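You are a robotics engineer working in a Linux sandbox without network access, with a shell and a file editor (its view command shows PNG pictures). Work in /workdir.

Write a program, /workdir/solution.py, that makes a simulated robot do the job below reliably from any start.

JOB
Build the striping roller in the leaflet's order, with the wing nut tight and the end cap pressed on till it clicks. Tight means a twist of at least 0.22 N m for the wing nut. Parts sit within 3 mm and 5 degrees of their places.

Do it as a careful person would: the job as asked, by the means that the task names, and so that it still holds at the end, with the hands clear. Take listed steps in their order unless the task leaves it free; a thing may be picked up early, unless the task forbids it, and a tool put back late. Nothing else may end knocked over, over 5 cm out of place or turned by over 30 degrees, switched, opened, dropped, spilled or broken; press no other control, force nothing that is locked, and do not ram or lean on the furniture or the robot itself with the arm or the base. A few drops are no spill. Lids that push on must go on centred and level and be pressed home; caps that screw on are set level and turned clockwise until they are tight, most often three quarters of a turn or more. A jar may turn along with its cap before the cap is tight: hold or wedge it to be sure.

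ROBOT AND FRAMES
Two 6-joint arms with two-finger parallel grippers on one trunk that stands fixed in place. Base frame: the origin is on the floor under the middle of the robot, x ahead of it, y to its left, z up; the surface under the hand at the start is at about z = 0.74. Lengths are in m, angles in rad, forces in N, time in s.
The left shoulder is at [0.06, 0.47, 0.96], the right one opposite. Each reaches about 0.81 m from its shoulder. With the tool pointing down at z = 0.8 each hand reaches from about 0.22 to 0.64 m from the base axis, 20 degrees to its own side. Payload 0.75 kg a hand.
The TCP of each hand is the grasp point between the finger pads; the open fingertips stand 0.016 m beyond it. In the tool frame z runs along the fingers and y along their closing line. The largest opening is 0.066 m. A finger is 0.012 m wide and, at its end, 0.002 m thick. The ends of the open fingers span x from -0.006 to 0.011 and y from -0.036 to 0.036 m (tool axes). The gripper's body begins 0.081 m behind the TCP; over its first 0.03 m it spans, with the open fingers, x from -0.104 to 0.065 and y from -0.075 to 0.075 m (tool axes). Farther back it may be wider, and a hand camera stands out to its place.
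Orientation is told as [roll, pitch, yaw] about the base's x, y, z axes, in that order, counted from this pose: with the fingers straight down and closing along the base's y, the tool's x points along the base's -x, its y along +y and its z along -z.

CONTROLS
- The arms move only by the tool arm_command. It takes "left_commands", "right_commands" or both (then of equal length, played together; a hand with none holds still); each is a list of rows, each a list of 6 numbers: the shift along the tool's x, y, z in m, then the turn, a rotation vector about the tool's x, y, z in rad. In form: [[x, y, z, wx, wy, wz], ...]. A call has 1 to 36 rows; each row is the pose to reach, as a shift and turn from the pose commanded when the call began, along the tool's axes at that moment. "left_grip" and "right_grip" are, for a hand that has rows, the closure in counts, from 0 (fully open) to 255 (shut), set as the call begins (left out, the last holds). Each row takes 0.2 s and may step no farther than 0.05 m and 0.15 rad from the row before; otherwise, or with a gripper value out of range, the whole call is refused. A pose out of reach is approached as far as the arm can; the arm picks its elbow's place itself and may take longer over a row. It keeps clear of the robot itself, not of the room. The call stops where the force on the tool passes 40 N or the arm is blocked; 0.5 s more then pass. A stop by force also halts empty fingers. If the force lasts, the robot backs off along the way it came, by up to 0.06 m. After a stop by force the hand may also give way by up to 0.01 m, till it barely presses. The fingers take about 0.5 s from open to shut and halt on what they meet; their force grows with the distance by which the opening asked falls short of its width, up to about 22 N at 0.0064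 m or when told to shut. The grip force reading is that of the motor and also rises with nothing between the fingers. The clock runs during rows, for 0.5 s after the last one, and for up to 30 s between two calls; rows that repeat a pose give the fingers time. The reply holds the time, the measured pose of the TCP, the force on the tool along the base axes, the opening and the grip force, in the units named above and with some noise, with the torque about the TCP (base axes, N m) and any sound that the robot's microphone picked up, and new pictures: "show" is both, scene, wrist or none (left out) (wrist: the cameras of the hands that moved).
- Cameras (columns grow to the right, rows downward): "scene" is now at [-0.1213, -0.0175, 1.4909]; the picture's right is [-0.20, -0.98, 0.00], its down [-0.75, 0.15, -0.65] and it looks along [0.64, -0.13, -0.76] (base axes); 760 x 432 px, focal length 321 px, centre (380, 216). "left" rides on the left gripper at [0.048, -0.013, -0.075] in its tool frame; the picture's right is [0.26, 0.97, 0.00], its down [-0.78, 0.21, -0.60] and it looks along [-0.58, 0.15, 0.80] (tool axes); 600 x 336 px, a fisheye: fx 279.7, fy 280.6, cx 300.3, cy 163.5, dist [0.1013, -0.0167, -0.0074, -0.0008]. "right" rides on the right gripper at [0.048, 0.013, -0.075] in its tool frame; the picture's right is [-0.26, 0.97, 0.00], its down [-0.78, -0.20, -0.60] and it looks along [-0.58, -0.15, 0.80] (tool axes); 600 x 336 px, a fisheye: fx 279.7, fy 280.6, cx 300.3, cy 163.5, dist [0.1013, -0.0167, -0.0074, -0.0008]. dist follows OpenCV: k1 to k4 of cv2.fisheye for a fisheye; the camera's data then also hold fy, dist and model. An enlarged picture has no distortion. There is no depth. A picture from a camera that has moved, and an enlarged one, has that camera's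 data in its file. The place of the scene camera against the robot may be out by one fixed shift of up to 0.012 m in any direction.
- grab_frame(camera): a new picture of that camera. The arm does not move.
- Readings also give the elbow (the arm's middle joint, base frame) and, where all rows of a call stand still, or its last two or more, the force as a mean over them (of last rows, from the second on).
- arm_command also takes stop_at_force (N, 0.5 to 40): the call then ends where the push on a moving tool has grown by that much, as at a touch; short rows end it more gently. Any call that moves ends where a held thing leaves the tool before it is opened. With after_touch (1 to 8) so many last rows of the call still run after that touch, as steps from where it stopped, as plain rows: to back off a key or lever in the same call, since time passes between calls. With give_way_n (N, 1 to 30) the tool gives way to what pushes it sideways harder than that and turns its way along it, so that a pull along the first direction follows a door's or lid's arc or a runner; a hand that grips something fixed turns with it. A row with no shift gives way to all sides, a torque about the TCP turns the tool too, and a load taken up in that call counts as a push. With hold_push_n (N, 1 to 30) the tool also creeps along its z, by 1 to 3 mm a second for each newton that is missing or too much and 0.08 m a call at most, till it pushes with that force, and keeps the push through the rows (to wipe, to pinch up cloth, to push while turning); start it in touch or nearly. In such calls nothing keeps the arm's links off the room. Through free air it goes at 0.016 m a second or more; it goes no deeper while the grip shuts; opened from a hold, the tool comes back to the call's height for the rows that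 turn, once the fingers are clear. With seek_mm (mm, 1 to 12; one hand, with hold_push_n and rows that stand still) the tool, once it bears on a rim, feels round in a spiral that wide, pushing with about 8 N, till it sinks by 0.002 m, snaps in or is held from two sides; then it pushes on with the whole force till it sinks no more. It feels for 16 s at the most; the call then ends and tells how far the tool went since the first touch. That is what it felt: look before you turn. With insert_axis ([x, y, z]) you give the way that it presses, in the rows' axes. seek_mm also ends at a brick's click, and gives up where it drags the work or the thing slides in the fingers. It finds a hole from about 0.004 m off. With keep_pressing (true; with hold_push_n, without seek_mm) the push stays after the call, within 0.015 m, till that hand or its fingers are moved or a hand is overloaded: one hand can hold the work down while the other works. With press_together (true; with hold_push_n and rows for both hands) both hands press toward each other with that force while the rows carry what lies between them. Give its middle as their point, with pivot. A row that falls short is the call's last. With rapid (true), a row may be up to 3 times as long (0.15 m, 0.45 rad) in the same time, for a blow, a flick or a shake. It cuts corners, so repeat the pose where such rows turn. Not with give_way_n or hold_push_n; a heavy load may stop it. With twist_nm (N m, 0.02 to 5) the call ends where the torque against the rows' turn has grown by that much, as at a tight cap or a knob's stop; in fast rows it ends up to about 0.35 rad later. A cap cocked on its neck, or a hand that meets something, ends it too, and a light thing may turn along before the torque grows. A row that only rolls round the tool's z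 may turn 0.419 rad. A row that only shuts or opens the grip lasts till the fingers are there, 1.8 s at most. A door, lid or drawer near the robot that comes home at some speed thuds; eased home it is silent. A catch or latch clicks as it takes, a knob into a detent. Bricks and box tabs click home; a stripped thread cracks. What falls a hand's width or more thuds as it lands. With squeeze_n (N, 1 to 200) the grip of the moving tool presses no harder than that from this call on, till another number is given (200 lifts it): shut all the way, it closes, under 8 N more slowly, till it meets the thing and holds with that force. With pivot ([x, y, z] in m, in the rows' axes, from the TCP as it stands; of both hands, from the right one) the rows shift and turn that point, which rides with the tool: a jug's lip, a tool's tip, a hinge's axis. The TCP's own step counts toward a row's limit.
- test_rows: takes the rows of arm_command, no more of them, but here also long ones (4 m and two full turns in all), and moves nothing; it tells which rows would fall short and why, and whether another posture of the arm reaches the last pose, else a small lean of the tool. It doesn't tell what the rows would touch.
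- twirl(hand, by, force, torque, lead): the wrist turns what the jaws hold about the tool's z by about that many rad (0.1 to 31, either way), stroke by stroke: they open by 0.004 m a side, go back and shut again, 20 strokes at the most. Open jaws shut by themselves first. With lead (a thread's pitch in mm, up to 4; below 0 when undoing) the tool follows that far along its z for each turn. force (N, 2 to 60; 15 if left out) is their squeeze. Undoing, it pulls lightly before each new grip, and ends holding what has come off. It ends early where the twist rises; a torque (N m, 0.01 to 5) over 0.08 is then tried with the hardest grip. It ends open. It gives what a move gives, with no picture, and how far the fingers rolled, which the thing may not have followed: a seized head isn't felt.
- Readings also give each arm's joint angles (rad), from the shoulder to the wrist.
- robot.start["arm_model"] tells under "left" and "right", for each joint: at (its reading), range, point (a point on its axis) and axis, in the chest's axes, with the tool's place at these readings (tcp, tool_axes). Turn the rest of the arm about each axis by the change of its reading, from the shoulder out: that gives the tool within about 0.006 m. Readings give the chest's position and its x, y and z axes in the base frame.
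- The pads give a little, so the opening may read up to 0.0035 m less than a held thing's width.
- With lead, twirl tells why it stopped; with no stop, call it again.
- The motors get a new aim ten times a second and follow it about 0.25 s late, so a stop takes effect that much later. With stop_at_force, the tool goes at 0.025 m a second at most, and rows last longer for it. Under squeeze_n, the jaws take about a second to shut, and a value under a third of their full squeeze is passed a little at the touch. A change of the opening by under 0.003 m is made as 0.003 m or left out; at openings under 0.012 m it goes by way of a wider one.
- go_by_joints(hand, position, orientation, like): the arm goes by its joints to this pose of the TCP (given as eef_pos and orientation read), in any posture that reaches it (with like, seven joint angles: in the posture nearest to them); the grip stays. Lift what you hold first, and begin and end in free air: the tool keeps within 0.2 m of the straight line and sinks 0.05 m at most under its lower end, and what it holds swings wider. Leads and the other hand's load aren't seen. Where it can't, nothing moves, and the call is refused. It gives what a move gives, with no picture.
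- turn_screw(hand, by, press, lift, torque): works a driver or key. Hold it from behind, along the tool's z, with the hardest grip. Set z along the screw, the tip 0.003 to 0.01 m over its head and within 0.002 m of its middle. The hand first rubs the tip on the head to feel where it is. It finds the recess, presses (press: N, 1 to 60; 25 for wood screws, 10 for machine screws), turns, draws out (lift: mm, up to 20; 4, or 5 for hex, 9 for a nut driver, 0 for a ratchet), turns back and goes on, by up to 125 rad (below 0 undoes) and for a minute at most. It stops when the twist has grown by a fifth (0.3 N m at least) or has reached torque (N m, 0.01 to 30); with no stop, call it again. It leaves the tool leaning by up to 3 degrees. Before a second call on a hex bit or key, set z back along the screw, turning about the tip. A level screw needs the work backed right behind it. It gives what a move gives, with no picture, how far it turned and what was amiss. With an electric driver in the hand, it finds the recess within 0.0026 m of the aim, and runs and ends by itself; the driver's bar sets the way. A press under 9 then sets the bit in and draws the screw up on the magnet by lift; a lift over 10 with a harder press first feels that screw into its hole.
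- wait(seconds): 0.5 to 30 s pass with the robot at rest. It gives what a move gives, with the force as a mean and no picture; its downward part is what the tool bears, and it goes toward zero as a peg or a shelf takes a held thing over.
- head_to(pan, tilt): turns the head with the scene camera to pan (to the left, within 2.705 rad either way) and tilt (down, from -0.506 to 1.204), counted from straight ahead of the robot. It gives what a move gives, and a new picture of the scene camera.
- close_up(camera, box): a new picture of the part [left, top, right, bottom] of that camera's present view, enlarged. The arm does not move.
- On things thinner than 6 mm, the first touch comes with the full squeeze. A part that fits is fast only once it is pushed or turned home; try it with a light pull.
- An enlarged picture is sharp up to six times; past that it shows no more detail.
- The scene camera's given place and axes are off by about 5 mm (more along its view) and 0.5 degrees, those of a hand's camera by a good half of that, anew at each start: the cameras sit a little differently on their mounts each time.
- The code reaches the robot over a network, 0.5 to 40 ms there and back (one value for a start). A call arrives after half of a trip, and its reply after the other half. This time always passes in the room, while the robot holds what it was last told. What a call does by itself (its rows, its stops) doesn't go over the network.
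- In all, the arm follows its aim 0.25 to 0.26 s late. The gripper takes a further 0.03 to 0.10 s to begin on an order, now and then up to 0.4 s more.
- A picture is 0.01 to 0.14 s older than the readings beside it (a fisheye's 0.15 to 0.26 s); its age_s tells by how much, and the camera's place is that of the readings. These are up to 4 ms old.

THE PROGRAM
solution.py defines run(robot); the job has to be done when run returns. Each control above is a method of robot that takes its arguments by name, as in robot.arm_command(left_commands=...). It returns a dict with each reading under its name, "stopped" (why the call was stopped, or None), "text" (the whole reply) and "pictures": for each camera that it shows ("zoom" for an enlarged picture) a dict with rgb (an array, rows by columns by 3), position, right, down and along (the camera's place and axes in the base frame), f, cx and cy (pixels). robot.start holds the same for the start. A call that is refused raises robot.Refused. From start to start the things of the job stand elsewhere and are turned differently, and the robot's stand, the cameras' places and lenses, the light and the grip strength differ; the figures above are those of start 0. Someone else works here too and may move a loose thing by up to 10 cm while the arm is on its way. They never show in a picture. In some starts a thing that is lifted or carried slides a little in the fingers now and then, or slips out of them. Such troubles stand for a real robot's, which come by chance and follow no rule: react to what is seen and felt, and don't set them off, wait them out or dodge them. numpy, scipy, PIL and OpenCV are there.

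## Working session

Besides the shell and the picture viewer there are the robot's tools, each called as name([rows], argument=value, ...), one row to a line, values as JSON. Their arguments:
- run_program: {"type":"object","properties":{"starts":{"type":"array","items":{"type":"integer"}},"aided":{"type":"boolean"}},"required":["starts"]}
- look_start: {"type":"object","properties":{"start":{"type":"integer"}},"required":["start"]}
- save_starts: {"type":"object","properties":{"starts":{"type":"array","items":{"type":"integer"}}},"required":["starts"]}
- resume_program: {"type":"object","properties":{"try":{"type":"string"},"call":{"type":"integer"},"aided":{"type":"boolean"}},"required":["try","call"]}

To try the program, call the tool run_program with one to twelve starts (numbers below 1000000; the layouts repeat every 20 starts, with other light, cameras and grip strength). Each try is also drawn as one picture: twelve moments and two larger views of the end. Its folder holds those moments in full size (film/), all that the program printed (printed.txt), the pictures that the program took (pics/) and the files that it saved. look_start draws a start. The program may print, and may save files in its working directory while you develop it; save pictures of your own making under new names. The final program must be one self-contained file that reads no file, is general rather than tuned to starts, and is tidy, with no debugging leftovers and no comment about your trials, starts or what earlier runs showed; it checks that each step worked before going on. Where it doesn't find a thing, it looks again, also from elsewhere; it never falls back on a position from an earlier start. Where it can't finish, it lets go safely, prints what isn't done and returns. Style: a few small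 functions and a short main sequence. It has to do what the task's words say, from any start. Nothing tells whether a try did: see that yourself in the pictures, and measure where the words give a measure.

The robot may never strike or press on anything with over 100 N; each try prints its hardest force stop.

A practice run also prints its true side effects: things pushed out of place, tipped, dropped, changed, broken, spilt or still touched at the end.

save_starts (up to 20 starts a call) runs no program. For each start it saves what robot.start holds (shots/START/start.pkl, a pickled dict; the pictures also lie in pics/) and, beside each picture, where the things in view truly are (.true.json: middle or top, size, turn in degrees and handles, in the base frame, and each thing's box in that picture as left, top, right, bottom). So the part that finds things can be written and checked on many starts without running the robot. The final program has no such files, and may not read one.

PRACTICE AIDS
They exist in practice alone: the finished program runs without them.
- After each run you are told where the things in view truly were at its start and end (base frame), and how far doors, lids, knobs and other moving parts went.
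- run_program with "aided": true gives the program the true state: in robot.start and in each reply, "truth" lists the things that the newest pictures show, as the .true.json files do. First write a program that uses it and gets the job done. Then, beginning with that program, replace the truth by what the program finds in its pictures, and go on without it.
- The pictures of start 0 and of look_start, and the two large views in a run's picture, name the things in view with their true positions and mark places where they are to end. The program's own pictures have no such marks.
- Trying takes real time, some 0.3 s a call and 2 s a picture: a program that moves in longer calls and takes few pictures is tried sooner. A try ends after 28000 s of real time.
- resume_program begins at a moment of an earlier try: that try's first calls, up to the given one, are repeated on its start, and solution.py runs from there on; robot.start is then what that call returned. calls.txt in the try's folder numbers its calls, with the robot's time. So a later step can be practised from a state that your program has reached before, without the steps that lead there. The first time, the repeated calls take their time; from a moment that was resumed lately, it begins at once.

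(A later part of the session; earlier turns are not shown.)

run_program(starts=[44,34,33,41,42,43,45,46,47,48,49,50], aided=true)

```text
start 44: the program ran to its end; ended at 2033 s after 1584 calls; force stops 0; side effects: none; picture: runs/042_start44/film.png
truly, at the start (base frame, m): end disc middle [0.541, 0.181, 0.756], turned -135.0 degrees; narrow foam ring middle [0.658, 0.191, 0.757], turned -135.0 degrees; short spacer middle [0.59, 0.23, 0.756], turned -135.0 degrees; narrow foam ring middle [0.714, 0.248, 0.757], turned -135.0 degrees; long spacer middle [0.336, -0.025, 0.76], turned -135.0 degrees; wide foam ring middle [0.318, -0.148, 0.765], turned -135.0 degrees; long spacer middle [0.29, -0.071, 0.76], turned -135.0 degrees; narrow foam ring middle [0.375, -0.092, 0.757], turned -135.0 degrees; short spacer middle [0.636, 0.276, 0.756], turned -135.0 degrees; narrow foam ring middle [0.689, 0.329, 0.757], turned -135.0 degrees; end disc middle [0.385, 0.025, 0.756], turned -135.0 degrees; wing nut middle [0.488, 0.127, 0.76], turned -135.0 degrees; end cap middle [0.431, 0.071, 0.76], turned -135.0 degrees; roller frame middle [0.541, -0.102, 0.84], turned -135.0 degrees; roller parts board middle [0.544, 0.021, 0.789], turned -135.0 degrees
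truly, at the end (base frame, m): end disc middle [0.605, -0.04, 0.896], turned -166.0 degrees; narrow foam ring middle [0.605, -0.039, 0.866], turned -175.0 degrees; short spacer middle [0.605, -0.039, 0.787], turned -159.0 degrees; narrow foam ring middle [0.605, -0.04, 0.886], turned 170.0 degrees; long spacer middle [0.605, -0.04, 0.811], turned -145.0 degrees; wide foam ring middle [0.604, -0.039, 0.832], turned -138.0 degrees; long spacer middle [0.604, -0.039, 0.853], turned -129.0 degrees; narrow foam ring middle [0.605, -0.039, 0.797], turned -155.0 degrees; short spacer middle [0.605, -0.04, 0.876], turned -175.0 degrees; narrow foam ring middle [0.605, -0.039, 0.777], turned 170.0 degrees; end disc middle [0.605, -0.039, 0.768], turned -178.0 degrees; wing nut middle [0.605, -0.04, 0.908], turned 31.0 degrees; end cap middle [0.605, -0.04, 0.928], turned -135.0 degrees; striped cloth middle [0.644, -0.595, 0.766], its own corners [[0.602, -0.541, 0.741], [0.556, -0.676, 0.741], [0.563, -0.645, 0.797], [0.777, -0.5, 0.741]], 18% lying open; roller frame middle [0.541, -0.103, 0.84], turned -135.0 degrees
The wing nut bears 0.55 N m.
Not done: end cap; the end cap did not get to its place.

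start 34: the program ran to its end; ended at 1690 s after 1211 calls; force stops 0; side effects: none; picture: runs/042_start34/film.png
truly, at the start (base frame, m): end disc middle [0.541, 0.181, 0.756], turned -135.0 degrees; narrow foam ring middle [0.658, 0.191, 0.757], turned -135.0 degrees; short spacer middle [0.59, 0.23, 0.756], turned -135.0 degrees; narrow foam ring middle [0.714, 0.248, 0.757], turned -135.0 degrees; long spacer middle [0.336, -0.025, 0.76], turned -135.0 degrees; wide foam ring middle [0.318, -0.148, 0.765], turned -135.0 degrees; long spacer middle [0.29, -0.071, 0.76], turned -135.0 degrees; narrow foam ring middle [0.375, -0.092, 0.757], turned -135.0 degrees; short spacer middle [0.636, 0.276, 0.756], turned -135.0 degrees; narrow foam ring middle [0.689, 0.329, 0.757], turned -135.0 degrees; end disc middle [0.385, 0.025, 0.756], turned -135.0 degrees; wing nut middle [0.488, 0.127, 0.76], turned -135.0 degrees; end cap middle [0.431, 0.071, 0.76], turned -135.0 degrees; roller frame middle [0.541, -0.102, 0.84], turned -135.0 degrees; roller parts board middle [0.544, 0.021, 0.789], turned -135.0 degrees
truly, at the end (base frame, m): end disc middle [0.605, -0.04, 0.896], turned 166.0 degrees; narrow foam ring middle [0.605, -0.039, 0.866], turned 165.0 degrees; short spacer middle [0.605, -0.04, 0.787], turned 98.0 degrees; narrow foam ring middle [0.605, -0.04, 0.886], turned 164.0 degrees; long spacer middle [0.605, -0.039, 0.811], turned -123.0 degrees; wide foam ring middle [0.605, -0.039, 0.832], turned -142.0 degrees; long spacer middle [0.605, -0.039, 0.853], turned -110.0 degrees; narrow foam ring middle [0.605, -0.039, 0.777], turned -142.0 degrees; short spacer middle [0.605, -0.04, 0.876], turned 161.0 degrees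; narrow foam ring middle [0.605, -0.039, 0.797], turned 174.0 degrees; end disc middle [0.604, -0.038, 0.768], turned -158.0 degrees; wing nut middle [0.605, -0.039, 0.908], turned 32.0 degrees; end cap middle [0.605, -0.039, 0.926], turned -165.0 degrees; striped cloth middle [0.644, -0.595, 0.766], its own corners [[0.602, -0.541, 0.741], [0.556, -0.676, 0.741], [0.563, -0.645, 0.797], [0.777, -0.5, 0.741]], 18% lying open; roller frame middle [0.541, -0.103, 0.84], turned -135.0 degrees
The wing nut bears 0.50 N m.
The roller is built.

start 33: the program ran to its end; ended at 1807 s after 1317 calls; force stops 0; side effects: none; picture: runs/042_start33/film.png
truly, at the start (base frame, m): end disc middle [0.541, 0.181, 0.756], turned -135.0 degrees; narrow foam ring middle [0.658, 0.191, 0.757], turned -135.0 degrees; short spacer middle [0.59, 0.23, 0.756], turned -135.0 degrees; narrow foam ring middle [0.714, 0.248, 0.757], turned -135.0 degrees; long spacer middle [0.336, -0.025, 0.76], turned -135.0 degrees; wide foam ring middle [0.318, -0.148, 0.765], turned -135.0 degrees; long spacer middle [0.29, -0.071, 0.76], turned -135.0 degrees; narrow foam ring middle [0.375, -0.092, 0.757], turned -135.0 degrees; short spacer middle [0.636, 0.276, 0.756], turned -135.0 degrees; narrow foam ring middle [0.689, 0.329, 0.757], turned -135.0 degrees; end disc middle [0.385, 0.025, 0.756], turned -135.0 degrees; wing nut middle [0.488, 0.127, 0.76], turned -135.0 degrees; end cap middle [0.431, 0.071, 0.76], turned -135.0 degrees; roller frame middle [0.541, -0.102, 0.84], turned -135.0 degrees; roller parts board middle [0.544, 0.021, 0.789], turned -135.0 degrees
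truly, at the end (base frame, m): end disc middle [0.605, -0.038, 0.904], turned -164.0 degrees; narrow foam ring middle [0.606, -0.037, 0.875], turned 176.0 degrees; short spacer middle [0.609, -0.034, 0.796], turned -90.0 degrees; narrow foam ring middle [0.605, -0.038, 0.895], turned 164.0 degrees; long spacer middle [0.608, -0.035, 0.819], turned -127.0 degrees; wide foam ring middle [0.607, -0.036, 0.84], turned -138.0 degrees; long spacer middle [0.607, -0.037, 0.861], turned -142.0 degrees; narrow foam ring middle [0.609, -0.034, 0.786], turned -135.0 degrees; short spacer middle [0.606, -0.038, 0.885], turned 180.0 degrees; narrow foam ring middle [0.609, -0.035, 0.806], turned 156.0 degrees; end disc middle [0.61, -0.033, 0.777], turned -165.0 degrees; wing nut middle [0.605, -0.039, 0.917], turned 26.0 degrees; end cap middle [0.604, -0.039, 0.935], turned -153.0 degrees; striped cloth middle [0.644, -0.595, 0.766], its own corners [[0.602, -0.541, 0.741], [0.556, -0.676, 0.741], [0.563, -0.645, 0.797], [0.777, -0.5, 0.741]], 18% lying open; roller frame middle [0.544, -0.1, 0.844], turned -135.0 degrees
The wing nut bears 0.33 N m.
The roller is built.

start 41: the program ran to its end; ended at 1808 s after 1339 calls; force stops 0; side effects: none; picture: runs/042_start41/film.png
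truly, at the start (base frame, m): end disc middle [0.541, 0.181, 0.756], turned -135.0 degrees; narrow foam ring middle [0.658, 0.191, 0.757], turned -135.0 degrees; short spacer middle [0.59, 0.23, 0.756], turned -135.0 degrees; narrow foam ring middle [0.714, 0.248, 0.757], turned -135.0 degrees; long spacer middle [0.336, -0.025, 0.76], turned -135.0 degrees; wide foam ring middle [0.318, -0.148, 0.765], turned -135.0 degrees; long spacer middle [0.29, -0.071, 0.76], turned -135.0 degrees; narrow foam ring middle [0.375, -0.092, 0.757], turned -135.0 degrees; short spacer middle [0.636, 0.276, 0.756], turned -135.0 degrees; narrow foam ring middle [0.689, 0.329, 0.757], turned -135.0 degrees; end disc middle [0.385, 0.025, 0.756], turned -135.0 degrees; wing nut middle [0.488, 0.127, 0.76], turned -135.0 degrees; end cap middle [0.431, 0.071, 0.76], turned -135.0 degrees; roller frame middle [0.541, -0.102, 0.84], turned -135.0 degrees; roller parts board middle [0.544, 0.021, 0.789], turned -135.0 degrees
truly, at the end (base frame, m): end disc middle [0.604, -0.039, 0.768], turned -166.0 degrees; narrow foam ring middle [0.605, -0.039, 0.797], turned -168.0 degrees; short spacer middle [0.605, -0.039, 0.787], turned 171.0 degrees; narrow foam ring middle [0.604, -0.039, 0.886], turned 158.0 degrees; long spacer middle [0.605, -0.039, 0.811], turned -145.0 degrees; wide foam ring middle [0.605, -0.039, 0.832], turned -140.0 degrees; long spacer middle [0.605, -0.039, 0.853], turned -136.0 degrees; narrow foam ring middle [0.605, -0.039, 0.866], turned -156.0 degrees; short spacer middle [0.605, -0.038, 0.876], turned 152.0 degrees; narrow foam ring middle [0.605, -0.039, 0.777], turned 156.0 degrees; end disc middle [0.604, -0.038, 0.896], turned -137.0 degrees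; wing nut middle [0.604, -0.038, 0.908], turned 29.0 degrees; end cap middle [0.604, -0.038, 0.926], turned -158.0 degrees; striped cloth middle [0.644, -0.595, 0.766], its own corners [[0.602, -0.541, 0.741], [0.556, -0.676, 0.741], [0.563, -0.645, 0.797], [0.777, -0.5, 0.741]], 18% lying open; roller frame middle [0.541, -0.102, 0.84], turned -135.0 degrees
The wing nut bears 0.29 N m.
The roller is built.

start 42: the program ran to its end; ended at 1908 s after 1460 calls; force stops 0; side effects: none; picture: runs/042_start42/film.png
truly, at the start (base frame, m): end disc middle [0.541, 0.181, 0.756], turned -135.0 degrees; narrow foam ring middle [0.658, 0.191, 0.757], turned -135.0 degrees; short spacer middle [0.59, 0.23, 0.756], turned -135.0 degrees; narrow foam ring middle [0.714, 0.248, 0.757], turned -135.0 degrees; long spacer middle [0.336, -0.025, 0.76], turned -135.0 degrees; wide foam ring middle [0.318, -0.148, 0.765], turned -135.0 degrees; long spacer middle [0.29, -0.071, 0.76], turned -135.0 degrees; narrow foam ring middle [0.375, -0.092, 0.757], turned -135.0 degrees; short spacer middle [0.636, 0.276, 0.756], turned -135.0 degrees; narrow foam ring middle [0.689, 0.329, 0.757], turned -135.0 degrees; end disc middle [0.385, 0.025, 0.756], turned -135.0 degrees; wing nut middle [0.488, 0.127, 0.76], turned -135.0 degrees; end cap middle [0.431, 0.071, 0.76], turned -135.0 degrees; roller frame middle [0.541, -0.102, 0.84], turned -135.0 degrees; roller parts board middle [0.544, 0.021, 0.789], turned -135.0 degrees
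truly, at the end (base frame, m): end disc middle [0.604, -0.039, 0.896], turned 164.0 degrees; narrow foam ring middle [0.604, -0.039, 0.866], turned 171.0 degrees; short spacer middle [0.604, -0.039, 0.787], turned -156.0 degrees; narrow foam ring middle [0.604, -0.039, 0.886], turned 166.0 degrees; long spacer middle [0.604, -0.039, 0.811], turned -121.0 degrees; wide foam ring middle [0.604, -0.039, 0.832], turned -136.0 degrees; long spacer middle [0.604, -0.039, 0.853], turned -176.0 degrees; narrow foam ring middle [0.605, -0.039, 0.777], turned -137.0 degrees; short spacer middle [0.604, -0.039, 0.876], turned -144.0 degrees; narrow foam ring middle [0.604, -0.039, 0.797], turned 155.0 degrees; end disc middle [0.605, -0.039, 0.768], turned -151.0 degrees; wing nut middle [0.605, -0.039, 0.908], turned 40.0 degrees; end cap middle [0.605, -0.039, 0.926], turned -150.0 degrees; striped cloth middle [0.644, -0.595, 0.766], its own corners [[0.602, -0.541, 0.741], [0.556, -0.676, 0.741], [0.563, -0.645, 0.797], [0.777, -0.5, 0.741]], 18% lying open; roller frame middle [0.541, -0.102, 0.84], turned -135.0 degrees
The wing nut bears 0.38 N m.
The roller is built.

start 43: the program ran to its end; ended at 1468 s after 1179 calls; force stops 0; side effects: none; picture: runs/042_start43/film.png
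truly, at the start (base frame, m): end disc middle [0.541, 0.181, 0.756], turned -135.0 degrees; narrow foam ring middle [0.658, 0.191, 0.757], turned -135.0 degrees; short spacer middle [0.59, 0.23, 0.756], turned -135.0 degrees; narrow foam ring middle [0.714, 0.248, 0.757], turned -135.0 degrees; long spacer middle [0.336, -0.025, 0.76], turned -135.0 degrees; wide foam ring middle [0.318, -0.148, 0.765], turned -135.0 degrees; long spacer middle [0.29, -0.071, 0.76], turned -135.0 degrees; narrow foam ring middle [0.375, -0.092, 0.757], turned -135.0 degrees; short spacer middle [0.636, 0.276, 0.756], turned -135.0 degrees; narrow foam ring middle [0.689, 0.329, 0.757], turned -135.0 degrees; end disc middle [0.385, 0.025, 0.756], turned -135.0 degrees; wing nut middle [0.488, 0.127, 0.76], turned -135.0 degrees; end cap middle [0.431, 0.071, 0.76], turned -135.0 degrees; roller frame middle [0.541, -0.102, 0.84], turned -135.0 degrees; roller parts board middle [0.544, 0.021, 0.789], turned -135.0 degrees
truly, at the end (base frame, m): end disc middle [0.604, -0.039, 0.895], turned -172.0 degrees; narrow foam ring middle [0.604, -0.039, 0.866], turned 177.0 degrees; short spacer middle [0.604, -0.039, 0.876], turned -135.0 degrees; narrow foam ring middle [0.604, -0.039, 0.886], turned 176.0 degrees; long spacer middle [0.604, -0.039, 0.81], turned -125.0 degrees; wide foam ring middle [0.604, -0.039, 0.831], turned -134.0 degrees; long spacer middle [0.604, -0.039, 0.852], turned -127.0 degrees; narrow foam ring middle [0.604, -0.039, 0.777], turned -132.0 degrees; short spacer middle [0.605, -0.039, 0.787], turned 154.0 degrees; narrow foam ring middle [0.605, -0.039, 0.797], turned 154.0 degrees; end disc middle [0.605, -0.039, 0.768], turned -159.0 degrees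; wing nut middle [0.684, -0.06, 0.76], turned -155.0 degrees; end cap middle [0.431, 0.071, 0.76], turned -135.0 degrees; striped cloth middle [0.644, -0.595, 0.766], its own corners [[0.602, -0.541, 0.741], [0.556, -0.676, 0.741], [0.563, -0.645, 0.797], [0.777, -0.5, 0.741]], 18% lying open; roller frame middle [0.541, -0.103, 0.84], turned -135.0 degrees
Not done: wing nut, end cap; the wing nut was not found.

start 45: the program ran to its end; ended at 1994 s after 1441 calls; force stops 0; side effects: none; picture: runs/042_start45/film.png
truly, at the start (base frame, m): end disc middle [0.541, 0.181, 0.756], turned -135.0 degrees; narrow foam ring middle [0.658, 0.191, 0.757], turned -135.0 degrees; short spacer middle [0.59, 0.23, 0.756], turned -135.0 degrees; narrow foam ring middle [0.714, 0.248, 0.757], turned -135.0 degrees; long spacer middle [0.336, -0.025, 0.76], turned -135.0 degrees; wide foam ring middle [0.318, -0.148, 0.765], turned -135.0 degrees; long spacer middle [0.29, -0.071, 0.76], turned -135.0 degrees; narrow foam ring middle [0.375, -0.092, 0.757], turned -135.0 degrees; short spacer middle [0.636, 0.276, 0.756], turned -135.0 degrees; narrow foam ring middle [0.689, 0.329, 0.757], turned -135.0 degrees; end disc middle [0.385, 0.025, 0.756], turned -135.0 degrees; wing nut middle [0.488, 0.127, 0.76], turned -135.0 degrees; end cap middle [0.431, 0.071, 0.76], turned -135.0 degrees; roller frame middle [0.541, -0.102, 0.84], turned -135.0 degrees; roller parts board middle [0.544, 0.021, 0.789], turned -135.0 degrees
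truly, at the end (base frame, m): end disc middle [0.605, -0.04, 0.896], turned -166.0 degrees; narrow foam ring middle [0.605, -0.039, 0.866], turned 173.0 degrees; short spacer middle [0.605, -0.039, 0.876], turned 167.0 degrees; narrow foam ring middle [0.605, -0.039, 0.886], turned 165.0 degrees; long spacer middle [0.605, -0.039, 0.811], turned -133.0 degrees; wide foam ring middle [0.605, -0.039, 0.832], turned -140.0 degrees; long spacer middle [0.605, -0.039, 0.853], turned -152.0 degrees; narrow foam ring middle [0.605, -0.039, 0.777], turned -145.0 degrees; short spacer middle [0.604, -0.039, 0.787], turned 170.0 degrees; narrow foam ring middle [0.605, -0.039, 0.797], turned 165.0 degrees; end disc middle [0.605, -0.038, 0.768], turned -157.0 degrees; wing nut middle [0.605, -0.038, 0.908], turned 41.0 degrees; end cap middle [0.605, -0.038, 0.926], turned -153.0 degrees; striped cloth middle [0.644, -0.595, 0.766], its own corners [[0.602, -0.541, 0.741], [0.556, -0.676, 0.741], [0.563, -0.645, 0.797], [0.777, -0.5, 0.741]], 18% lying open; roller frame middle [0.541, -0.102, 0.84], turned -135.0 degrees
The wing nut bears 0.56 N m.
The roller is built.

start 46: the program ran to its end; ended at 1884 s after 1385 calls; force stops 0; side effects: none; picture: runs/042_start46/film.png
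truly, at the start (base frame, m): end disc middle [0.541, 0.181, 0.756], turned -135.0 degrees; narrow foam ring middle [0.658, 0.191, 0.757], turned -135.0 degrees; short spacer middle [0.59, 0.23, 0.756], turned -135.0 degrees; narrow foam ring middle [0.714, 0.248, 0.757], turned -135.0 degrees; long spacer middle [0.336, -0.025, 0.76], turned -135.0 degrees; wide foam ring middle [0.318, -0.148, 0.765], turned -135.0 degrees; long spacer middle [0.29, -0.071, 0.76], turned -135.0 degrees; narrow foam ring middle [0.375, -0.092, 0.757], turned -135.0 degrees; short spacer middle [0.636, 0.276, 0.756], turned -135.0 degrees; narrow foam ring middle [0.689, 0.329, 0.757], turned -135.0 degrees; end disc middle [0.385, 0.025, 0.756], turned -135.0 degrees; wing nut middle [0.488, 0.127, 0.76], turned -135.0 degrees; end cap middle [0.431, 0.071, 0.76], turned -135.0 degrees; roller frame middle [0.541, -0.102, 0.84], turned -135.0 degrees; roller parts board middle [0.544, 0.021, 0.789], turned -135.0 degrees
truly, at the end (base frame, m): end disc middle [0.605, -0.039, 0.896], turned -168.0 degrees; narrow foam ring middle [0.605, -0.039, 0.866], turned 176.0 degrees; short spacer middle [0.605, -0.039, 0.876], turned -153.0 degrees; narrow foam ring middle [0.605, -0.039, 0.886], turned 176.0 degrees; long spacer middle [0.605, -0.039, 0.811], turned -152.0 degrees; wide foam ring middle [0.605, -0.039, 0.832], turned -131.0 degrees; long spacer middle [0.605, -0.039, 0.853], turned -100.0 degrees; narrow foam ring middle [0.605, -0.039, 0.797], turned -137.0 degrees; short spacer middle [0.605, -0.039, 0.787], turned 163.0 degrees; narrow foam ring middle [0.605, -0.039, 0.777], turned 146.0 degrees; end disc middle [0.605, -0.039, 0.768], turned -160.0 degrees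; wing nut middle [0.604, -0.039, 0.908], turned 42.0 degrees; end cap middle [0.604, -0.039, 0.926], turned -143.0 degrees; striped cloth middle [0.644, -0.595, 0.766], its own corners [[0.602, -0.541, 0.741], [0.556, -0.676, 0.741], [0.563, -0.645, 0.797], [0.777, -0.5, 0.741]], 18% lying open; roller frame middle [0.541, -0.102, 0.84], turned -135.0 degrees
The wing nut bears 0.48 N m.
The roller is built.

start 47: the program ran to its end; ended at 1770 s after 1240 calls; force stops 0; side effects: none; picture: runs/042_start47/film.png
truly, at the start (base frame, m): end disc middle [0.541, 0.181, 0.756], turned -135.0 degrees; narrow foam ring middle [0.658, 0.191, 0.757], turned -135.0 degrees; short spacer middle [0.59, 0.23, 0.756], turned -135.0 degrees; narrow foam ring middle [0.714, 0.248, 0.757], turned -135.0 degrees; long spacer middle [0.336, -0.025, 0.76], turned -135.0 degrees; wide foam ring middle [0.318, -0.148, 0.765], turned -135.0 degrees; long spacer middle [0.29, -0.071, 0.76], turned -135.0 degrees; narrow foam ring middle [0.375, -0.092, 0.757], turned -135.0 degrees; short spacer middle [0.636, 0.276, 0.756], turned -135.0 degrees; narrow foam ring middle [0.689, 0.329, 0.757], turned -135.0 degrees; end disc middle [0.385, 0.025, 0.756], turned -135.0 degrees; wing nut middle [0.488, 0.127, 0.76], turned -135.0 degrees; end cap middle [0.431, 0.071, 0.76], turned -135.0 degrees; roller frame middle [0.541, -0.102, 0.84], turned -135.0 degrees; roller parts board middle [0.544, 0.021, 0.789], turned -135.0 degrees
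truly, at the end (base frame, m): end disc middle [0.605, -0.038, 0.896], turned -165.0 degrees; narrow foam ring middle [0.605, -0.039, 0.866], turned -176.0 degrees; short spacer middle [0.605, -0.039, 0.787], turned -175.0 degrees; narrow foam ring middle [0.605, -0.038, 0.886], turned 174.0 degrees; long spacer middle [0.605, -0.039, 0.811], turned -130.0 degrees; wide foam ring middle [0.605, -0.039, 0.832], turned -134.0 degrees; long spacer middle [0.605, -0.039, 0.853], turned -142.0 degrees; narrow foam ring middle [0.605, -0.039, 0.777], turned -136.0 degrees; short spacer middle [0.605, -0.039, 0.876], turned 179.0 degrees; narrow foam ring middle [0.605, -0.039, 0.797], turned 176.0 degrees; end disc middle [0.605, -0.039, 0.768], turned 172.0 degrees; wing nut middle [0.604, -0.038, 0.908], turned 41.0 degrees; end cap middle [0.604, -0.038, 0.926], turned -153.0 degrees; striped cloth middle [0.644, -0.595, 0.766], its own corners [[0.602, -0.541, 0.741], [0.556, -0.676, 0.741], [0.563, -0.645, 0.797], [0.777, -0.5, 0.741]], 18% lying open; roller frame middle [0.541, -0.102, 0.84], turned -135.0 degrees
The wing nut bears 0.40 N m.
The roller is built.

start 48: the program ran to its end; ended at 1785 s after 1292 calls; force stops 0; side effects: none; picture: runs/042_start48/film.png
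truly, at the start (base frame, m): end disc middle [0.541, 0.181, 0.756], turned -135.0 degrees; narrow foam ring middle [0.658, 0.191, 0.757], turned -135.0 degrees; short spacer middle [0.59, 0.23, 0.756], turned -135.0 degrees; narrow foam ring middle [0.714, 0.248, 0.757], turned -135.0 degrees; long spacer middle [0.336, -0.025, 0.76], turned -135.0 degrees; wide foam ring middle [0.318, -0.148, 0.765], turned -135.0 degrees; long spacer middle [0.29, -0.071, 0.76], turned -135.0 degrees; narrow foam ring middle [0.375, -0.092, 0.757], turned -135.0 degrees; short spacer middle [0.636, 0.276, 0.756], turned -135.0 degrees; narrow foam ring middle [0.689, 0.329, 0.757], turned -135.0 degrees; end disc middle [0.385, 0.025, 0.756], turned -135.0 degrees; wing nut middle [0.488, 0.127, 0.76], turned -135.0 degrees; end cap middle [0.431, 0.071, 0.76], turned -135.0 degrees; roller frame middle [0.541, -0.102, 0.84], turned -135.0 degrees; roller parts board middle [0.544, 0.021, 0.789], turned -135.0 degrees
truly, at the end (base frame, m): end disc middle [0.605, -0.039, 0.896], turned -167.0 degrees; narrow foam ring middle [0.605, -0.039, 0.866], turned -177.0 degrees; short spacer middle [0.605, -0.039, 0.787], turned -156.0 degrees; narrow foam ring middle [0.605, -0.04, 0.886], turned 166.0 degrees; long spacer middle [0.605, -0.039, 0.811], turned -163.0 degrees; wide foam ring middle [0.605, -0.039, 0.832], turned -134.0 degrees; long spacer middle [0.605, -0.039, 0.853], turned -149.0 degrees; narrow foam ring middle [0.605, -0.039, 0.797], turned -133.0 degrees; short spacer middle [0.605, -0.04, 0.876], turned 175.0 degrees; narrow foam ring middle [0.605, -0.039, 0.777], turned 154.0 degrees; end disc middle [0.604, -0.039, 0.768], turned -172.0 degrees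; wing nut middle [0.605, -0.039, 0.908], turned 35.0 degrees; end cap middle [0.605, -0.039, 0.926], turned -154.0 degrees; striped cloth middle [0.644, -0.595, 0.766], its own corners [[0.602, -0.541, 0.741], [0.556, -0.676, 0.741], [0.563, -0.645, 0.797], [0.777, -0.5, 0.741]], 18% lying open; roller frame middle [0.541, -0.103, 0.84], turned -135.0 degrees
The wing nut bears 0.60 N m.
The roller is built.

start 49: the program ran to its end; ended at 1675 s after 1191 calls; force stops 0; side effects: none; picture: runs/042_start49/film.png
truly, at the start (base frame, m): end disc middle [0.541, 0.18, 0.756], turned -135.0 degrees; narrow foam ring middle [0.658, 0.191, 0.757], turned -135.0 degrees; short spacer middle [0.59, 0.23, 0.756], turned -135.0 degrees; narrow foam ring middle [0.714, 0.247, 0.757], turned -135.0 degrees; long spacer middle [0.336, -0.025, 0.76], turned -135.0 degrees; wide foam ring middle [0.318, -0.148, 0.765], turned -135.0 degrees; long spacer middle [0.29, -0.071, 0.76], turned -135.0 degrees; narrow foam ring middle [0.375, -0.092, 0.757], turned -135.0 degrees; short spacer middle [0.636, 0.276, 0.756], turned -135.0 degrees; narrow foam ring middle [0.689, 0.329, 0.757], turned -135.0 degrees; end disc middle [0.385, 0.025, 0.756], turned -135.0 degrees; wing nut middle [0.488, 0.127, 0.76], turned -135.0 degrees; end cap middle [0.431, 0.071, 0.76], turned -135.0 degrees; roller frame middle [0.541, -0.103, 0.84], turned -135.0 degrees; roller parts board middle [0.544, 0.021, 0.789], turned -135.0 degrees
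truly, at the end (base frame, m): end disc middle [0.606, -0.04, 0.896], turned -166.0 degrees; narrow foam ring middle [0.606, -0.04, 0.866], turned -174.0 degrees; short spacer middle [0.606, -0.039, 0.787], turned -162.0 degrees; narrow foam ring middle [0.606, -0.04, 0.886], turned 164.0 degrees; long spacer middle [0.606, -0.039, 0.811], turned -148.0 degrees; wide foam ring middle [0.606, -0.04, 0.832], turned -135.0 degrees; long spacer middle [0.606, -0.04, 0.853], turned -144.0 degrees; narrow foam ring middle [0.606, -0.039, 0.797], turned -132.0 degrees; short spacer middle [0.606, -0.04, 0.876], turned 171.0 degrees; narrow foam ring middle [0.606, -0.039, 0.777], turned 164.0 degrees; end disc middle [0.606, -0.039, 0.768], turned -166.0 degrees; wing nut middle [0.606, -0.04, 0.908], turned 33.0 degrees; end cap middle [0.606, -0.04, 0.926], turned -153.0 degrees; striped cloth middle [0.644, -0.595, 0.766], its own corners [[0.602, -0.541, 0.741], [0.556, -0.676, 0.741], [0.563, -0.645, 0.797], [0.777, -0.5, 0.741]], 18% lying open; roller frame middle [0.542, -0.103, 0.84], turned -135.0 degrees
The wing nut bears 0.49 N m.
The roller is built.

start 50: the program ran to its end; ended at 2054 s after 1611 calls; force stops 0; side effects: none; picture: runs/042_start50/film.png
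truly, at the start (base frame, m): end disc middle [0.541, 0.181, 0.756], turned -135.0 degrees; narrow foam ring middle [0.658, 0.191, 0.757], turned -135.0 degrees; short spacer middle [0.59, 0.23, 0.756], turned -135.0 degrees; narrow foam ring middle [0.714, 0.248, 0.757], turned -135.0 degrees; long spacer middle [0.336, -0.025, 0.76], turned -135.0 degrees; wide foam ring middle [0.318, -0.148, 0.765], turned -135.0 degrees; long spacer middle [0.29, -0.071, 0.76], turned -135.0 degrees; narrow foam ring middle [0.375, -0.092, 0.757], turned -135.0 degrees; short spacer middle [0.636, 0.276, 0.756], turned -135.0 degrees; narrow foam ring middle [0.689, 0.329, 0.757], turned -135.0 degrees; end disc middle [0.385, 0.025, 0.756], turned -135.0 degrees; wing nut middle [0.488, 0.127, 0.76], turned -135.0 degrees; end cap middle [0.431, 0.071, 0.76], turned -135.0 degrees; roller frame middle [0.541, -0.102, 0.84], turned -135.0 degrees; roller parts board middle [0.544, 0.021, 0.789], turned -135.0 degrees
truly, at the end (base frame, m): end disc middle [0.605, -0.04, 0.896], turned -168.0 degrees; narrow foam ring middle [0.604, -0.039, 0.866], turned 177.0 degrees; short spacer middle [0.605, -0.039, 0.787], turned -117.0 degrees; narrow foam ring middle [0.605, -0.039, 0.886], turned 162.0 degrees; long spacer middle [0.605, -0.039, 0.811], turned -168.0 degrees; wide foam ring middle [0.604, -0.04, 0.832], turned -137.0 degrees; long spacer middle [0.604, -0.039, 0.853], turned -128.0 degrees; narrow foam ring middle [0.605, -0.04, 0.797], turned -132.0 degrees; short spacer middle [0.605, -0.04, 0.876], turned 170.0 degrees; narrow foam ring middle [0.604, -0.039, 0.777], turned 140.0 degrees; end disc middle [0.604, -0.039, 0.768], turned -167.0 degrees; wing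 nut middle [0.605, -0.04, 0.908], turned 37.0 degrees; end cap middle [0.656, -0.081, 0.76], turned -97.0 degrees; striped cloth middle [0.644, -0.595, 0.766], its own corners [[0.602, -0.541, 0.741], [0.556, -0.676, 0.741], [0.563, -0.645, 0.797], [0.777, -0.5, 0.741]], 18% lying open; roller frame middle [0.541, -0.103, 0.84], turned -135.0 degrees
The wing nut bears 0.43 N m.
Not done: end cap; no end cap was seen within reach.
```

```bash
cd /workdir; for s in 44 34 33 41 42 43 45 46 47 48 49 50; do echo "== $s"; grep -h "HITCH\|VARIANT" runs/042_start$s/log.txt | cut -c1-170 | head -12; done
```

```text
== 44
VARIANT 1 3
== 34
VARIANT 0 3
VARIANT weak press
== 33
VARIANT 0 3
VARIANT weak press
== 41
VARIANT 0 3
  #33 t53 pick HITCH the end disc is no longer seen where it was fits 7 [0.83, 0.05, 0.27]
VARIANT weak press
== 42
VARIANT 1 2
== 43
VARIANT 0 3
  #1046 t1282 find_axle HITCH the axle was not found fits 316 []
  #1070 t1308 choose HITCH no wing nut was seen within reach fits 322 []
  #1084 t1322 first_look HITCH the wing nut was not found fits 322 [0.08, 0.38]
  #1084 t1322 pick HITCH the wing nut was not found fits 322 [0.08, 0.38]
  #1103 t1351 first_look HITCH the wing nut was not found fits 324 [0.16, 0.41]
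  #1103 t1351 pick HITCH the wing nut was not found fits 324 [0.16, 0.41]
  #1122 t1380 first_look HITCH the wing nut was not found fits 326 [0.17, 0.36]
  #1122 t1380 pick HITCH the wing nut was not found fits 326 [0.17, 0.36]
  #1141 t1409 first_look HITCH the wing nut was not found fits 328 [0.16, 0.35]
  #1141 t1409 pick HITCH the wing nut was not found fits 328 [0.16, 0.35]
  #1156 t1434 choose HITCH no wing nut was seen within reach fits 330 []
== 45
VARIANT 1 1
  #206 t264 pick HITCH the short spacer is no longer seen where it was fits 57 [0.74, 0.04, 0.24]
  #697 t872 first_look HITCH the short spacer was not found fits 205 [0.31, 0.42]
  #697 t872 pick HITCH the short spacer was not found fits 205 [0.31, 0.42]
  #714 t892 first_look HITCH the short spacer was not found fits 207 [0.32, 0.34]
  #714 t892 pick HITCH the short spacer was not found fits 207 [0.32, 0.34]
  #731 t913 first_look HITCH the short spacer was not found fits 209 [0.37, 0.4]
  #731 t913 pick HITCH the short spacer was not found fits 209 [0.37, 0.4]
== 46
VARIANT 0 2
  #175 t236 pick HITCH the short spacer is no longer seen where it was fits 54 [0.69, 0.03, 0.18]
VARIANT weak press
== 47
VARIANT 1 3
== 48
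VARIANT 1 3
== 49
VARIANT 1 3
== 50
VARIANT 0 0
  #995 t1173 pick HITCH the narrow ring is no longer seen where it was fits 312 [0.83, 0.07, 0.21]
VARIANT weak press
  #1546 t1992 find_axle HITCH the axle was not found fits 737 [0.6, 0.39, 0.36, 0.52, 0.32]
  #1562 t2007 find_axle HITCH the axle was not found fits 742 [0.51, 0.46, 0.52]
  #1577 t2023 choose HITCH no end cap was seen within reach fits 747 []
  #1587 t2031 choose HITCH no end cap was seen within reach fits 747 []
  #1597 t2040 choose HITCH no end cap was seen within reach fits 747 []
  #1607 t2048 choose HITCH no end cap was seen within reach fits 747 []
```

```bash
cd /workdir; echo == 44; awk '/POINT end cap/{p=1} p' runs/042_start44/log.txt | cut -c1-190 | head -70
```

```text
== 44
POINT end cap #1443 t1859
  #1444 t1859 choose f758 [] end cap right [0.427  0.0674] 0.91 room 76.0 tilt 45 0
  #1447 t1865 first_look f758 [0.88] [-11.6, 14.1, -14.3] [-0.0628  0.1034  0.9927]
  #1458 t1876 check_load f762 [0.83] 0.0144 [1.3, 1.6, 5.3] ([0.429, 0.071, 0.809], 1, -135.0)
  #1458 t1876 pick f758  [0.7, 0.55, 0.88, 0.89, 0.9, 0.89, 0.83]
  #1462 t1882 check_load f763 [0.79] 0.0144 [0.8, 1.3, 5.3] ([0.601, -0.037, 0.963], 1, -149.0)
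  #1464 t1885 axle_in f764 [0.62] [0.2, 0.2, 0.2]
  #1467 t1887 gauge f765 [0.75, 0.47, 0.86] e [1.1, -1.6] gap 14.2 lean [0.6, -0.1] ([0.599, -0.036, 0.948], 3, -149.0)
  #1478 t1894 gauge f768 [0.72, 0.91, 0.9] e [1.7, -4.4] gap 1.2 lean [-2.9, -0.0] ([0.602, -0.038, 0.935], 3, -149.0)
  #1485 t1899 gauge f771 [0.74, 0.93, 0.84] e [0.8, -0.0] gap 3.2 lean [-2.5, -0.1] ([0.605, -0.04, 0.937], 3, -149.0)
  #1489 t1903 gauge f774 [0.75, 0.88, 0.86] e [-0.4, -0.4] gap -6.1 lean [-1.8, -0.1] ([0.605, -0.039, 0.929], 3, -150.0)
  #1490 t1905 push f777 [] [ 0. -1. -5.] [ 0.6015 -0.0304  0.9355] [8.8, 6.1, 1.1]
  #1491 t1906 push f777 [] [ 1. -1. -7.] [ 0.6014 -0.0302  0.9344] [4.6, 4.8, 2.4]
  #1492 t1907 push f777 [] [  1.  -1. -10.] [ 0.6011 -0.0303  0.9344] [4.4, 3.9, 2.7]
  #1493 t1909 push f777 [] [  1.  -2. -12.] [ 0.6012 -0.0304  0.9342] [2.5, 0.4, 5.6]
  #1494 t1910 push f777 [] [  1.  -2. -15.] [ 0.6004 -0.0309  0.9347] [-5.7, -3.6, 1.7]
  #1495 t1911 push f777 [] [  1.  -2. -17.] [ 0.6008 -0.0309  0.9342] [-0.8, 0.2, 5.7]
  #1496 t1912 push f777 [] [  1.  -3. -20.] [ 0.6008 -0.0309  0.9342] [3.2, 4.7, 10.5]
  #1497 t1914 push f777 [] [  2.  -3. -22.] [ 0.6008 -0.031   0.9342] [-1.8, -2.7, 9.0]
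  #1498 t1915 push f777 [] [  2.  -3. -25.] [ 0.6008 -0.031   0.9342] [1.1, 0.6, 13.0]
  #1499 t1916 push f777 [] [-0.  0.  0.] [ 0.6018 -0.0306  0.9522] [-8.9, -7.6, -1.4]
  #1499 t1916 press f777 [] 5.9 25 False ([0.605, -0.04, 0.946], 2, -150.0)
  #1503 t1921 depth_on_axle f777 [] 12.4 16.6 ([0.605, -0.04, 0.928], 0, -149.0)
  #1507 t1927 grip_again f777 [] 0.0146 [-6.2, -3.4, 2.5]
  #1508 t1928 push f777 [] [-0.  0.  0.] [ 0.5992 -0.0308  0.922 ] [-4.2, -3.1, 1.5]
  #1508 t1928 press f777 [] -0.4 25 False ([0.606, -0.042, 0.928], 4, -145.0)
  #1512 t1933 depth_on_axle f777 [] 12.5 16.6 ([0.605, -0.04, 0.928], 1, -124.0)
  #1516 t1939 grip_again f777 [] 0.0137 [-4.6, -2.2, 3.0]
  #1517 t1940 push f777 [] [-0.  0.  0.] [ 0.5994 -0.0306  0.9238] [-4.1, -2.7, 2.6]
  #1517 t1940 press f777 [] -0.5 25 False ([0.606, -0.041, 0.928], 7, -124.0)
  #1521 t1945 depth_on_axle f777 [] 12.2 16.6 ([0.605, -0.04, 0.928], 1, -126.0)
  #1525 t1951 grip_again f777 [] 0.0139 [1.8, 2.1, 2.7]
  #1526 t1953 push f777 [] [-0.  0.  0.] [ 0.5985 -0.0312  0.9227] [0.3, 2.5, 3.7]
  #1526 t1953 press f777 [] -0.2 25 False ([0.606, -0.041, 0.928], 5, -125.0)
  #1530 t1957 depth_on_axle f777 [] 11.2 16.6 ([0.605, -0.04, 0.928], 1, -127.0)
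  #1534 t1964 grip_again f777 [] 0.0137 [0.8, 3.3, 2.6]
  #1535 t1965 push f777 [] [ 0. -1. -5.] [ 0.5994 -0.0306  0.9212] [3.3, 4.7, 8.4]
  #1536 t1966 push f777 [] [ 1. -1. -7.] [ 0.5991 -0.0308  0.921 ] [1.8, 2.4, 8.5]
  #1537 t1968 push f777 [] [  1.  -1. -10.] [ 0.5988 -0.0313  0.921 ] [2.6, 3.8, 10.3]
  #1538 t1969 push f777 [] [  1.  -2. -12.] [ 0.5992 -0.031   0.9207] [3.2, 6.3, 14.1]
  #1539 t1970 push f777 [] [  1.  -2. -15.] [ 0.5991 -0.0313  0.9208] [-0.5, 0.8, 14.2]
  #1540 t1972 push f777 [] [  1.  -2. -17.] [ 0.599  -0.0313  0.9207] [2.1, 4.3, 16.0]
  #1541 t1973 push f777 [] [-0.  0.  0.] [ 0.598  -0.0313  0.9218] [-5.5, -3.6, 0.3]
  #1541 t1973 press f777 [] 0.8 25 False ([0.605, -0.042, 0.928], 5, -128.0)
  #1545 t1978 depth_on_axle f777 [] 13.0 16.6 ([0.605, -0.04, 0.928], 0, -118.0)
  #1549 t1984 grip_again f777 [] 0.0137 [0.6, 1.8, 2.4]
  #1550 t1985 push f777 [] [-0.  0.  0.] [ 0.598  -0.0306  0.9208] [0.1, 1.7, 3.7]
  #1550 t1985 press f777 [] -1.0 25 False ([0.606, -0.041, 0.929], 8, -118.0)
  #1554 t1990 depth_on_axle f777 [] 11.6 16.6 ([0.604, -0.039, 0.927], 0, -119.0)
  #1558 t1997 grip_again f777 [] 0.0137 [2.0, 1.8, 4.2]
  #1559 t1998 push f777 [] [ 0. -1. -5.] [ 0.5991 -0.0307  0.9229] [0.9, 2.6, 6.8]
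  #1560 t1999 push f777 [] [ 1. -1. -7.] [ 0.5992 -0.0307  0.9226] [3.1, 4.1, 10.0]
  #1561 t2001 push f777 [] [-0.  0.  0.] [ 0.599  -0.0302  0.9226] [-4.6, -1.7, 3.8]
  #1561 t2001 press f777 [] 0.4 25 False ([0.606, -0.041, 0.928], 8, -121.0)
  #1565 t2005 depth_on_axle f777 [] 12.2 16.6 ([0.606, -0.04, 0.928], 1, -149.0)
  #1569 t2011 grip_again f777 [] 0.0146 [-2.1, -0.2, 3.2]
  #1570 t2013 push f777 [] [-0.  0.  0.] [ 0.5986 -0.0307  0.9229] [-2.3, -0.3, 1.5]
  #1570 t2013 press f777 [] -0.2 25 False ([0.606, -0.041, 0.928], 5, -146.0)
  #1574 t2017 depth_on_axle f777 [] 12.2 16.6 ([0.605, -0.04, 0.928], 0, -135.0)
  #1579 t2025 recover f777 [] left
  #1584 t2033 recover f777 [] right
```

```bash
cd /workdir; echo == 43; awk '/POINT wing nut/{p=1} p' runs/042_start43/log.txt | cut -c1-190 | head -45; echo == 50; awk '/POINT end cap/{p=1} p' runs/042_start50/log.txt | cut -c1-190 | head -50
```

```text
== 43
POINT wing nut #956 t1160
  #960 t1169 choose f289 [] wing nut left [0.5076 0.1251] 0.76 room 31.0 tilt 5 3
  #963 t1174 first_look f289 [0.75] [-22.8, 10.0, 3.1] [ 0.0101 -0.0554  0.9984]
  #976 t1193 check_load f293 [0.38, 0.57] 0.0168 [-1.4, -6.3, 2.4] ([0.487, 0.127, 0.813], 9, -135.0)
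  #976 t1193 pick f289  [0.68, 0.75, 0.68, 0.76, 0.74, 0.38, 0.57]
  #976 t1193 free_spot f295 [] [0.386 0.   ] [41.4, 75.2]
  #987 t1213 put f295 [] [7.3, 0.2, 3.5]
  #990 t1220 choose f295 [] wing nut right [ 0.3785 -0.004 ] 0.7 room 82.6 tilt 45 3
  #993 t1226 first_look f295 [0.74] [-21.1, 2.7, -11.6] [-0.0452  0.0704  0.9965]
  #1004 t1239 check_load f299 [0.71] 0.0165 [1.0, 0.9, 0.4] ([0.363, -0.002, 0.811], 3, 67.0)
  #1004 t1239 pick f295  [0.38, 0.57, 0.74, 0.78, 0.77, 0.79, 0.71]
  #1008 t1245 check_load f300 [0.7] 0.0163 [0.3, 0.9, 0.3] ([0.607, -0.037, 0.969], 4, 50.0)
  #1010 t1248 axle_in f301 [0.61] [0.1, -0.0, 0.3]
  #1013 t1250 gauge f302 [0.68, 0.84, 0.69] e [-0.6, -6.3] gap 14.1 lean [1.9, -0.2] ([0.601, -0.034, 0.95], 1, 51.0)
  #1016 t1252 gauge f305 [0.67, 0.81, 0.67] e [-1.3, 1.5] gap 8.5 lean [0.7, -0.2] ([0.606, -0.04, 0.945], 1, 50.0)
  #1022 t1256 gauge f308 [0.69, 0.8, 0.75] e [0.5, 1.1] gap 2.7 lean [-1.4, 0.3] ([0.604, -0.04, 0.939], 2, 50.0)
  #1027 t1259 gauge f311 [0.69, 0.76, 0.74] e [0.5, 0.2] gap -12.0 lean [-1.2, -0.0] ([0.603, -0.039, 0.925], 2, 51.0)
   >> 1030 None ['heard: thud'] [4.2, 1.6, -0.8] [-0.16, 0.14, 0.05]
  #1031 t1267 start_nut f314 [] [-4.1, -2.9, -2.4]
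  #1036 t1272 axle_in f314 [0.66] [6.6, 7.5, 1.1]
  #1038 t1273 axle_in f315 [0.82] [4.5, 4.8, 1.5]
  #1038 t1273 depth_on_axle f314 [0.66, 0.82] None 27.0 ([0.684, -0.06, 0.76], 0, -155.0)
  #1046 t1282 find_axle HITCH the axle was not found fits 316 []
  #1056 t1296 find_axle f316 [0.69, 0.68, 0.51, 0.67] right [-0.4, -0.7, -1.2] [-0.0558  0.0999  0.9934]
  #1060 t1299 axle_in f320 [0.67] [7.3, 7.0, 3.3]
  #1062 t1300 axle_in f321 [0.78] [4.6, 4.8, 1.5]
  #1062 t1300 depth_on_axle f320 [0.67, 0.78] None 27.0 ([0.684, -0.06, 0.76], 0, -155.0)
  #1070 t1308 choose HITCH no wing nut was seen within reach fits 322 []
  #1071 t1310 recover f322 [] left
  #1072 t1311 recover f322 [] right
  #1080 t1317 choose f322 [] wing nut right [ 0.5115 -0.2699] 0.5 room 18.8 tilt 45 3
  #1084 t1322 first_look HITCH the wing nut was not found fits 322 [0.08, 0.38]
  #1084 t1322 pick HITCH the wing nut was not found fits 322 [0.08, 0.38]
  #1085 t1332 recover f324 [] left
  #1091 t1340 recover f324 [] right
  #1099 t1346 choose f324 [] wing nut right [ 0.5055 -0.2719] 0.51 room 21.9 tilt 45 3
  #1103 t1351 first_look HITCH the wing nut was not found fits 324 [0.16, 0.41]
  #1103 t1351 pick HITCH the wing nut was not found fits 324 [0.16, 0.41]
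  #1104 t1361 recover f326 [] left
  #1110 t1369 recover f326 [] right
  #1118 t1375 choose f326 [] wing nut right [ 0.5115 -0.2699] 0.52 room 18.8 tilt 45 3
  #1122 t1380 first_look HITCH the wing nut was not found fits 326 [0.17, 0.36]
  #1122 t1380 pick HITCH the wing nut was not found fits 326 [0.17, 0.36]
  #1123 t1390 recover f328 [] left
  #1129 t1398 recover f328 [] right
== 50
POINT end cap #1442 t1868
  #1443 t1868 choose f717 [] end cap right [0.433  0.0694] 0.94 room 78.0 tilt 45 0
  #1446 t1874 first_look f717 [0.85] [-0.3, 10.8, 0.7] [-0.0444  0.0118  0.9989]
  #1457 t1885 check_load f721 [0.83] 0.0146 [-1.4, 0.4, 2.8] ([0.435, 0.069, 0.812], 0, -136.0)
  #1457 t1885 pick f717  [0.56, 0.53, 0.85, 0.89, 0.89, 0.88, 0.83]
  #1460 t1889 check_load f722 [0.75] 0.0146 [-1.6, 0.5, 3.0] ([0.608, -0.036, 0.963], 0, -152.0)
  #1462 t1893 axle_in f723 [0.81] [0.2, 0.0, 0.5]
  #1465 t1894 gauge f724 [0.71, 0.86, 0.87] e [2.7, -2.6] gap 14.0 lean [-1.9, 0.0] ([0.601, -0.038, 0.948], 4, -152.0)
  #1468 t1896 gauge f727 [0.71, 0.84, 0.8] e [-0.3, 1.5] gap 7.6 lean [-0.9, 0.0] ([0.606, -0.04, 0.942], 2, -153.0)
  #1479 t1910 gauge f730 [0.71, 0.86, 0.81] e [-1.2, -0.3] gap -3.9 lean [-2.4, 0.4] ([0.605, -0.037, 0.931], 2, -152.0)
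VARIANT weak press
  #1484 t1916 depth_on_axle f733 [] 11.4 16.6 ([0.605, -0.04, 0.928], 0, -153.0)
  #1487 t1921 grip_again f733 [] 0.0146 [4.8, 3.4, 0.7]
  #1488 t1922 push f733 [] [ 0. -0. -5.] [ 0.6012 -0.038   0.9395] [4.2, 2.5, 1.8]
  #1489 t1924 push f733 [] [ 0. -0. -7.] [ 0.6013 -0.0385  0.9376] [1.9, 0.8, 4.7]
  #1490 t1925 push f733 [] [  0.  -0. -10.] [ 0.6012 -0.0386  0.9376] [5.0, 4.8, 6.8]
  #1491 t1926 push f733 [] [  0.  -0. -12.] [ 0.6004 -0.0383  0.9376] [6.1, 6.2, 7.2]
  #1492 t1928 push f733 [] [  0.  -1. -15.] [ 0.6003 -0.0381  0.9375] [7.9, 5.4, 8.7]
  #1493 t1929 push f733 [] [  1.  -1. -17.] [ 0.6002 -0.0382  0.9375] [6.5, 5.7, 10.0]
  #1494 t1930 push f733 [] [  1.  -1. -20.] [ 0.6002 -0.0381  0.9374] [6.2, 5.1, 12.0]
  #1495 t1932 push f733 [] [-0.  0.  0.] [ 0.6    -0.0402  0.9444] [-7.8, -6.2, -2.4]
  #1495 t1932 press f733 [] 0.6 25 False ([0.604, -0.042, 0.934], 2, -155.0)
  #1501 t1938 axle_in f733 [0.5] [0.0, 0.0, 0.0]
  #1501 t1938 depth_on_axle f733 [0.5] 14.2 16.6 ([0.604, -0.039, 0.927], 0, -164.0)
  #1504 t1944 grip_again f734 [] 0.0133 [-5.1, -4.0, -0.1]
  #1505 t1945 push f734 [] [-0.  0.  0.] [ 0.6018 -0.0379  0.9319] [-5.2, -3.8, 0.8]
  #1505 t1945 press f734 [] -2.2 25 False ([0.605, -0.041, 0.928], 1, -167.0)
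  #1511 t1953 axle_in f734 [0.55] [-0.9, 4.9, -8.2]
  #1511 t1953 depth_on_axle f734 [0.55] 5.5 16.6 ([0.605, -0.04, 0.928], 0, -164.0)
  #1514 t1958 grip_again f735 [] 0.0143 [9.5, 8.3, 0.1]
  #1515 t1959 push f735 [] [ 0. -0. -5.] [ 0.6005 -0.0385  0.9422] [12.4, 9.7, 1.9]
  #1516 t1960 push f735 [] [ 0. -0. -7.] [ 0.6001 -0.0382  0.9421] [10.8, 9.7, 2.9]
  #1517 t1962 push f735 [] [  0.  -0. -10.] [ 0.5997 -0.0382  0.9422] [8.3, 7.4, 3.7]
  #1518 t1963 push f735 [] [  0.  -0. -12.] [ 0.5986 -0.0378  0.9425] [-0.4, 0.4, 0.4]
  #1519 t1964 push f735 [] [  0.  -1. -15.] [ 0.5991 -0.0378  0.9421] [9.1, 7.5, 5.3]
  #1520 t1966 push f735 [] [  1.  -1. -17.] [ 0.5988 -0.0378  0.9421] [2.7, 3.2, 4.0]
  #1521 t1967 push f735 [] [  1.  -1. -20.] [ 0.5987 -0.0378  0.9422] [7.6, 6.7, 8.1]
  #1522 t1968 push f735 [] [  1.  -1. -22.] [ 0.599  -0.0376  0.9416] [12.3, 10.4, 13.5]
  #1523 t1970 push f735 [] [  1.  -1. -25.] [ 0.5987 -0.0379  0.9417] [4.0, 4.5, 9.8]
  #1524 t1971 push f735 [] [-0.  0.  0.] [ 0.6017 -0.0394  0.9594] [-10.8, -8.7, -1.1]
  #1524 t1971 press f735 [] 6.5 25 False ([0.607, -0.041, 0.945], 3, -165.0)
   >> 1525 None ['heard: thud'] [-9.8, -7.1, -1.3] [0.1, -0.2, -0.02]
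  #1530 t1978 axle_in f735 [0.83] [1.5, 2.7, -1.2]
  #1532 t1980 axle_in f736 [0.8] [1.1, 1.8, -1.0]
  #1532 t1980 depth_on_axle f735 [0.83, 0.8] None 16.6 ([0.656, -0.081, 0.76], 88, -97.0)
  #1546 t1992 find_axle HITCH the axle was not found fits 737 [0.6, 0.39, 0.36, 0.52, 0.32]
  #1562 t2007 find_axle HITCH the axle was not found fits 742 [0.51, 0.46, 0.52]
  #1566 t2010 axle_in f745 [0.82] [1.5, 3.7, -2.1]
  #1568 t2012 axle_in f746 [0.81] [1.1, 2.5, -1.6]
  #1568 t2012 depth_on_axle f745 [0.82, 0.81] None 16.6 ([0.656, -0.081, 0.76], 88, -97.0)
```

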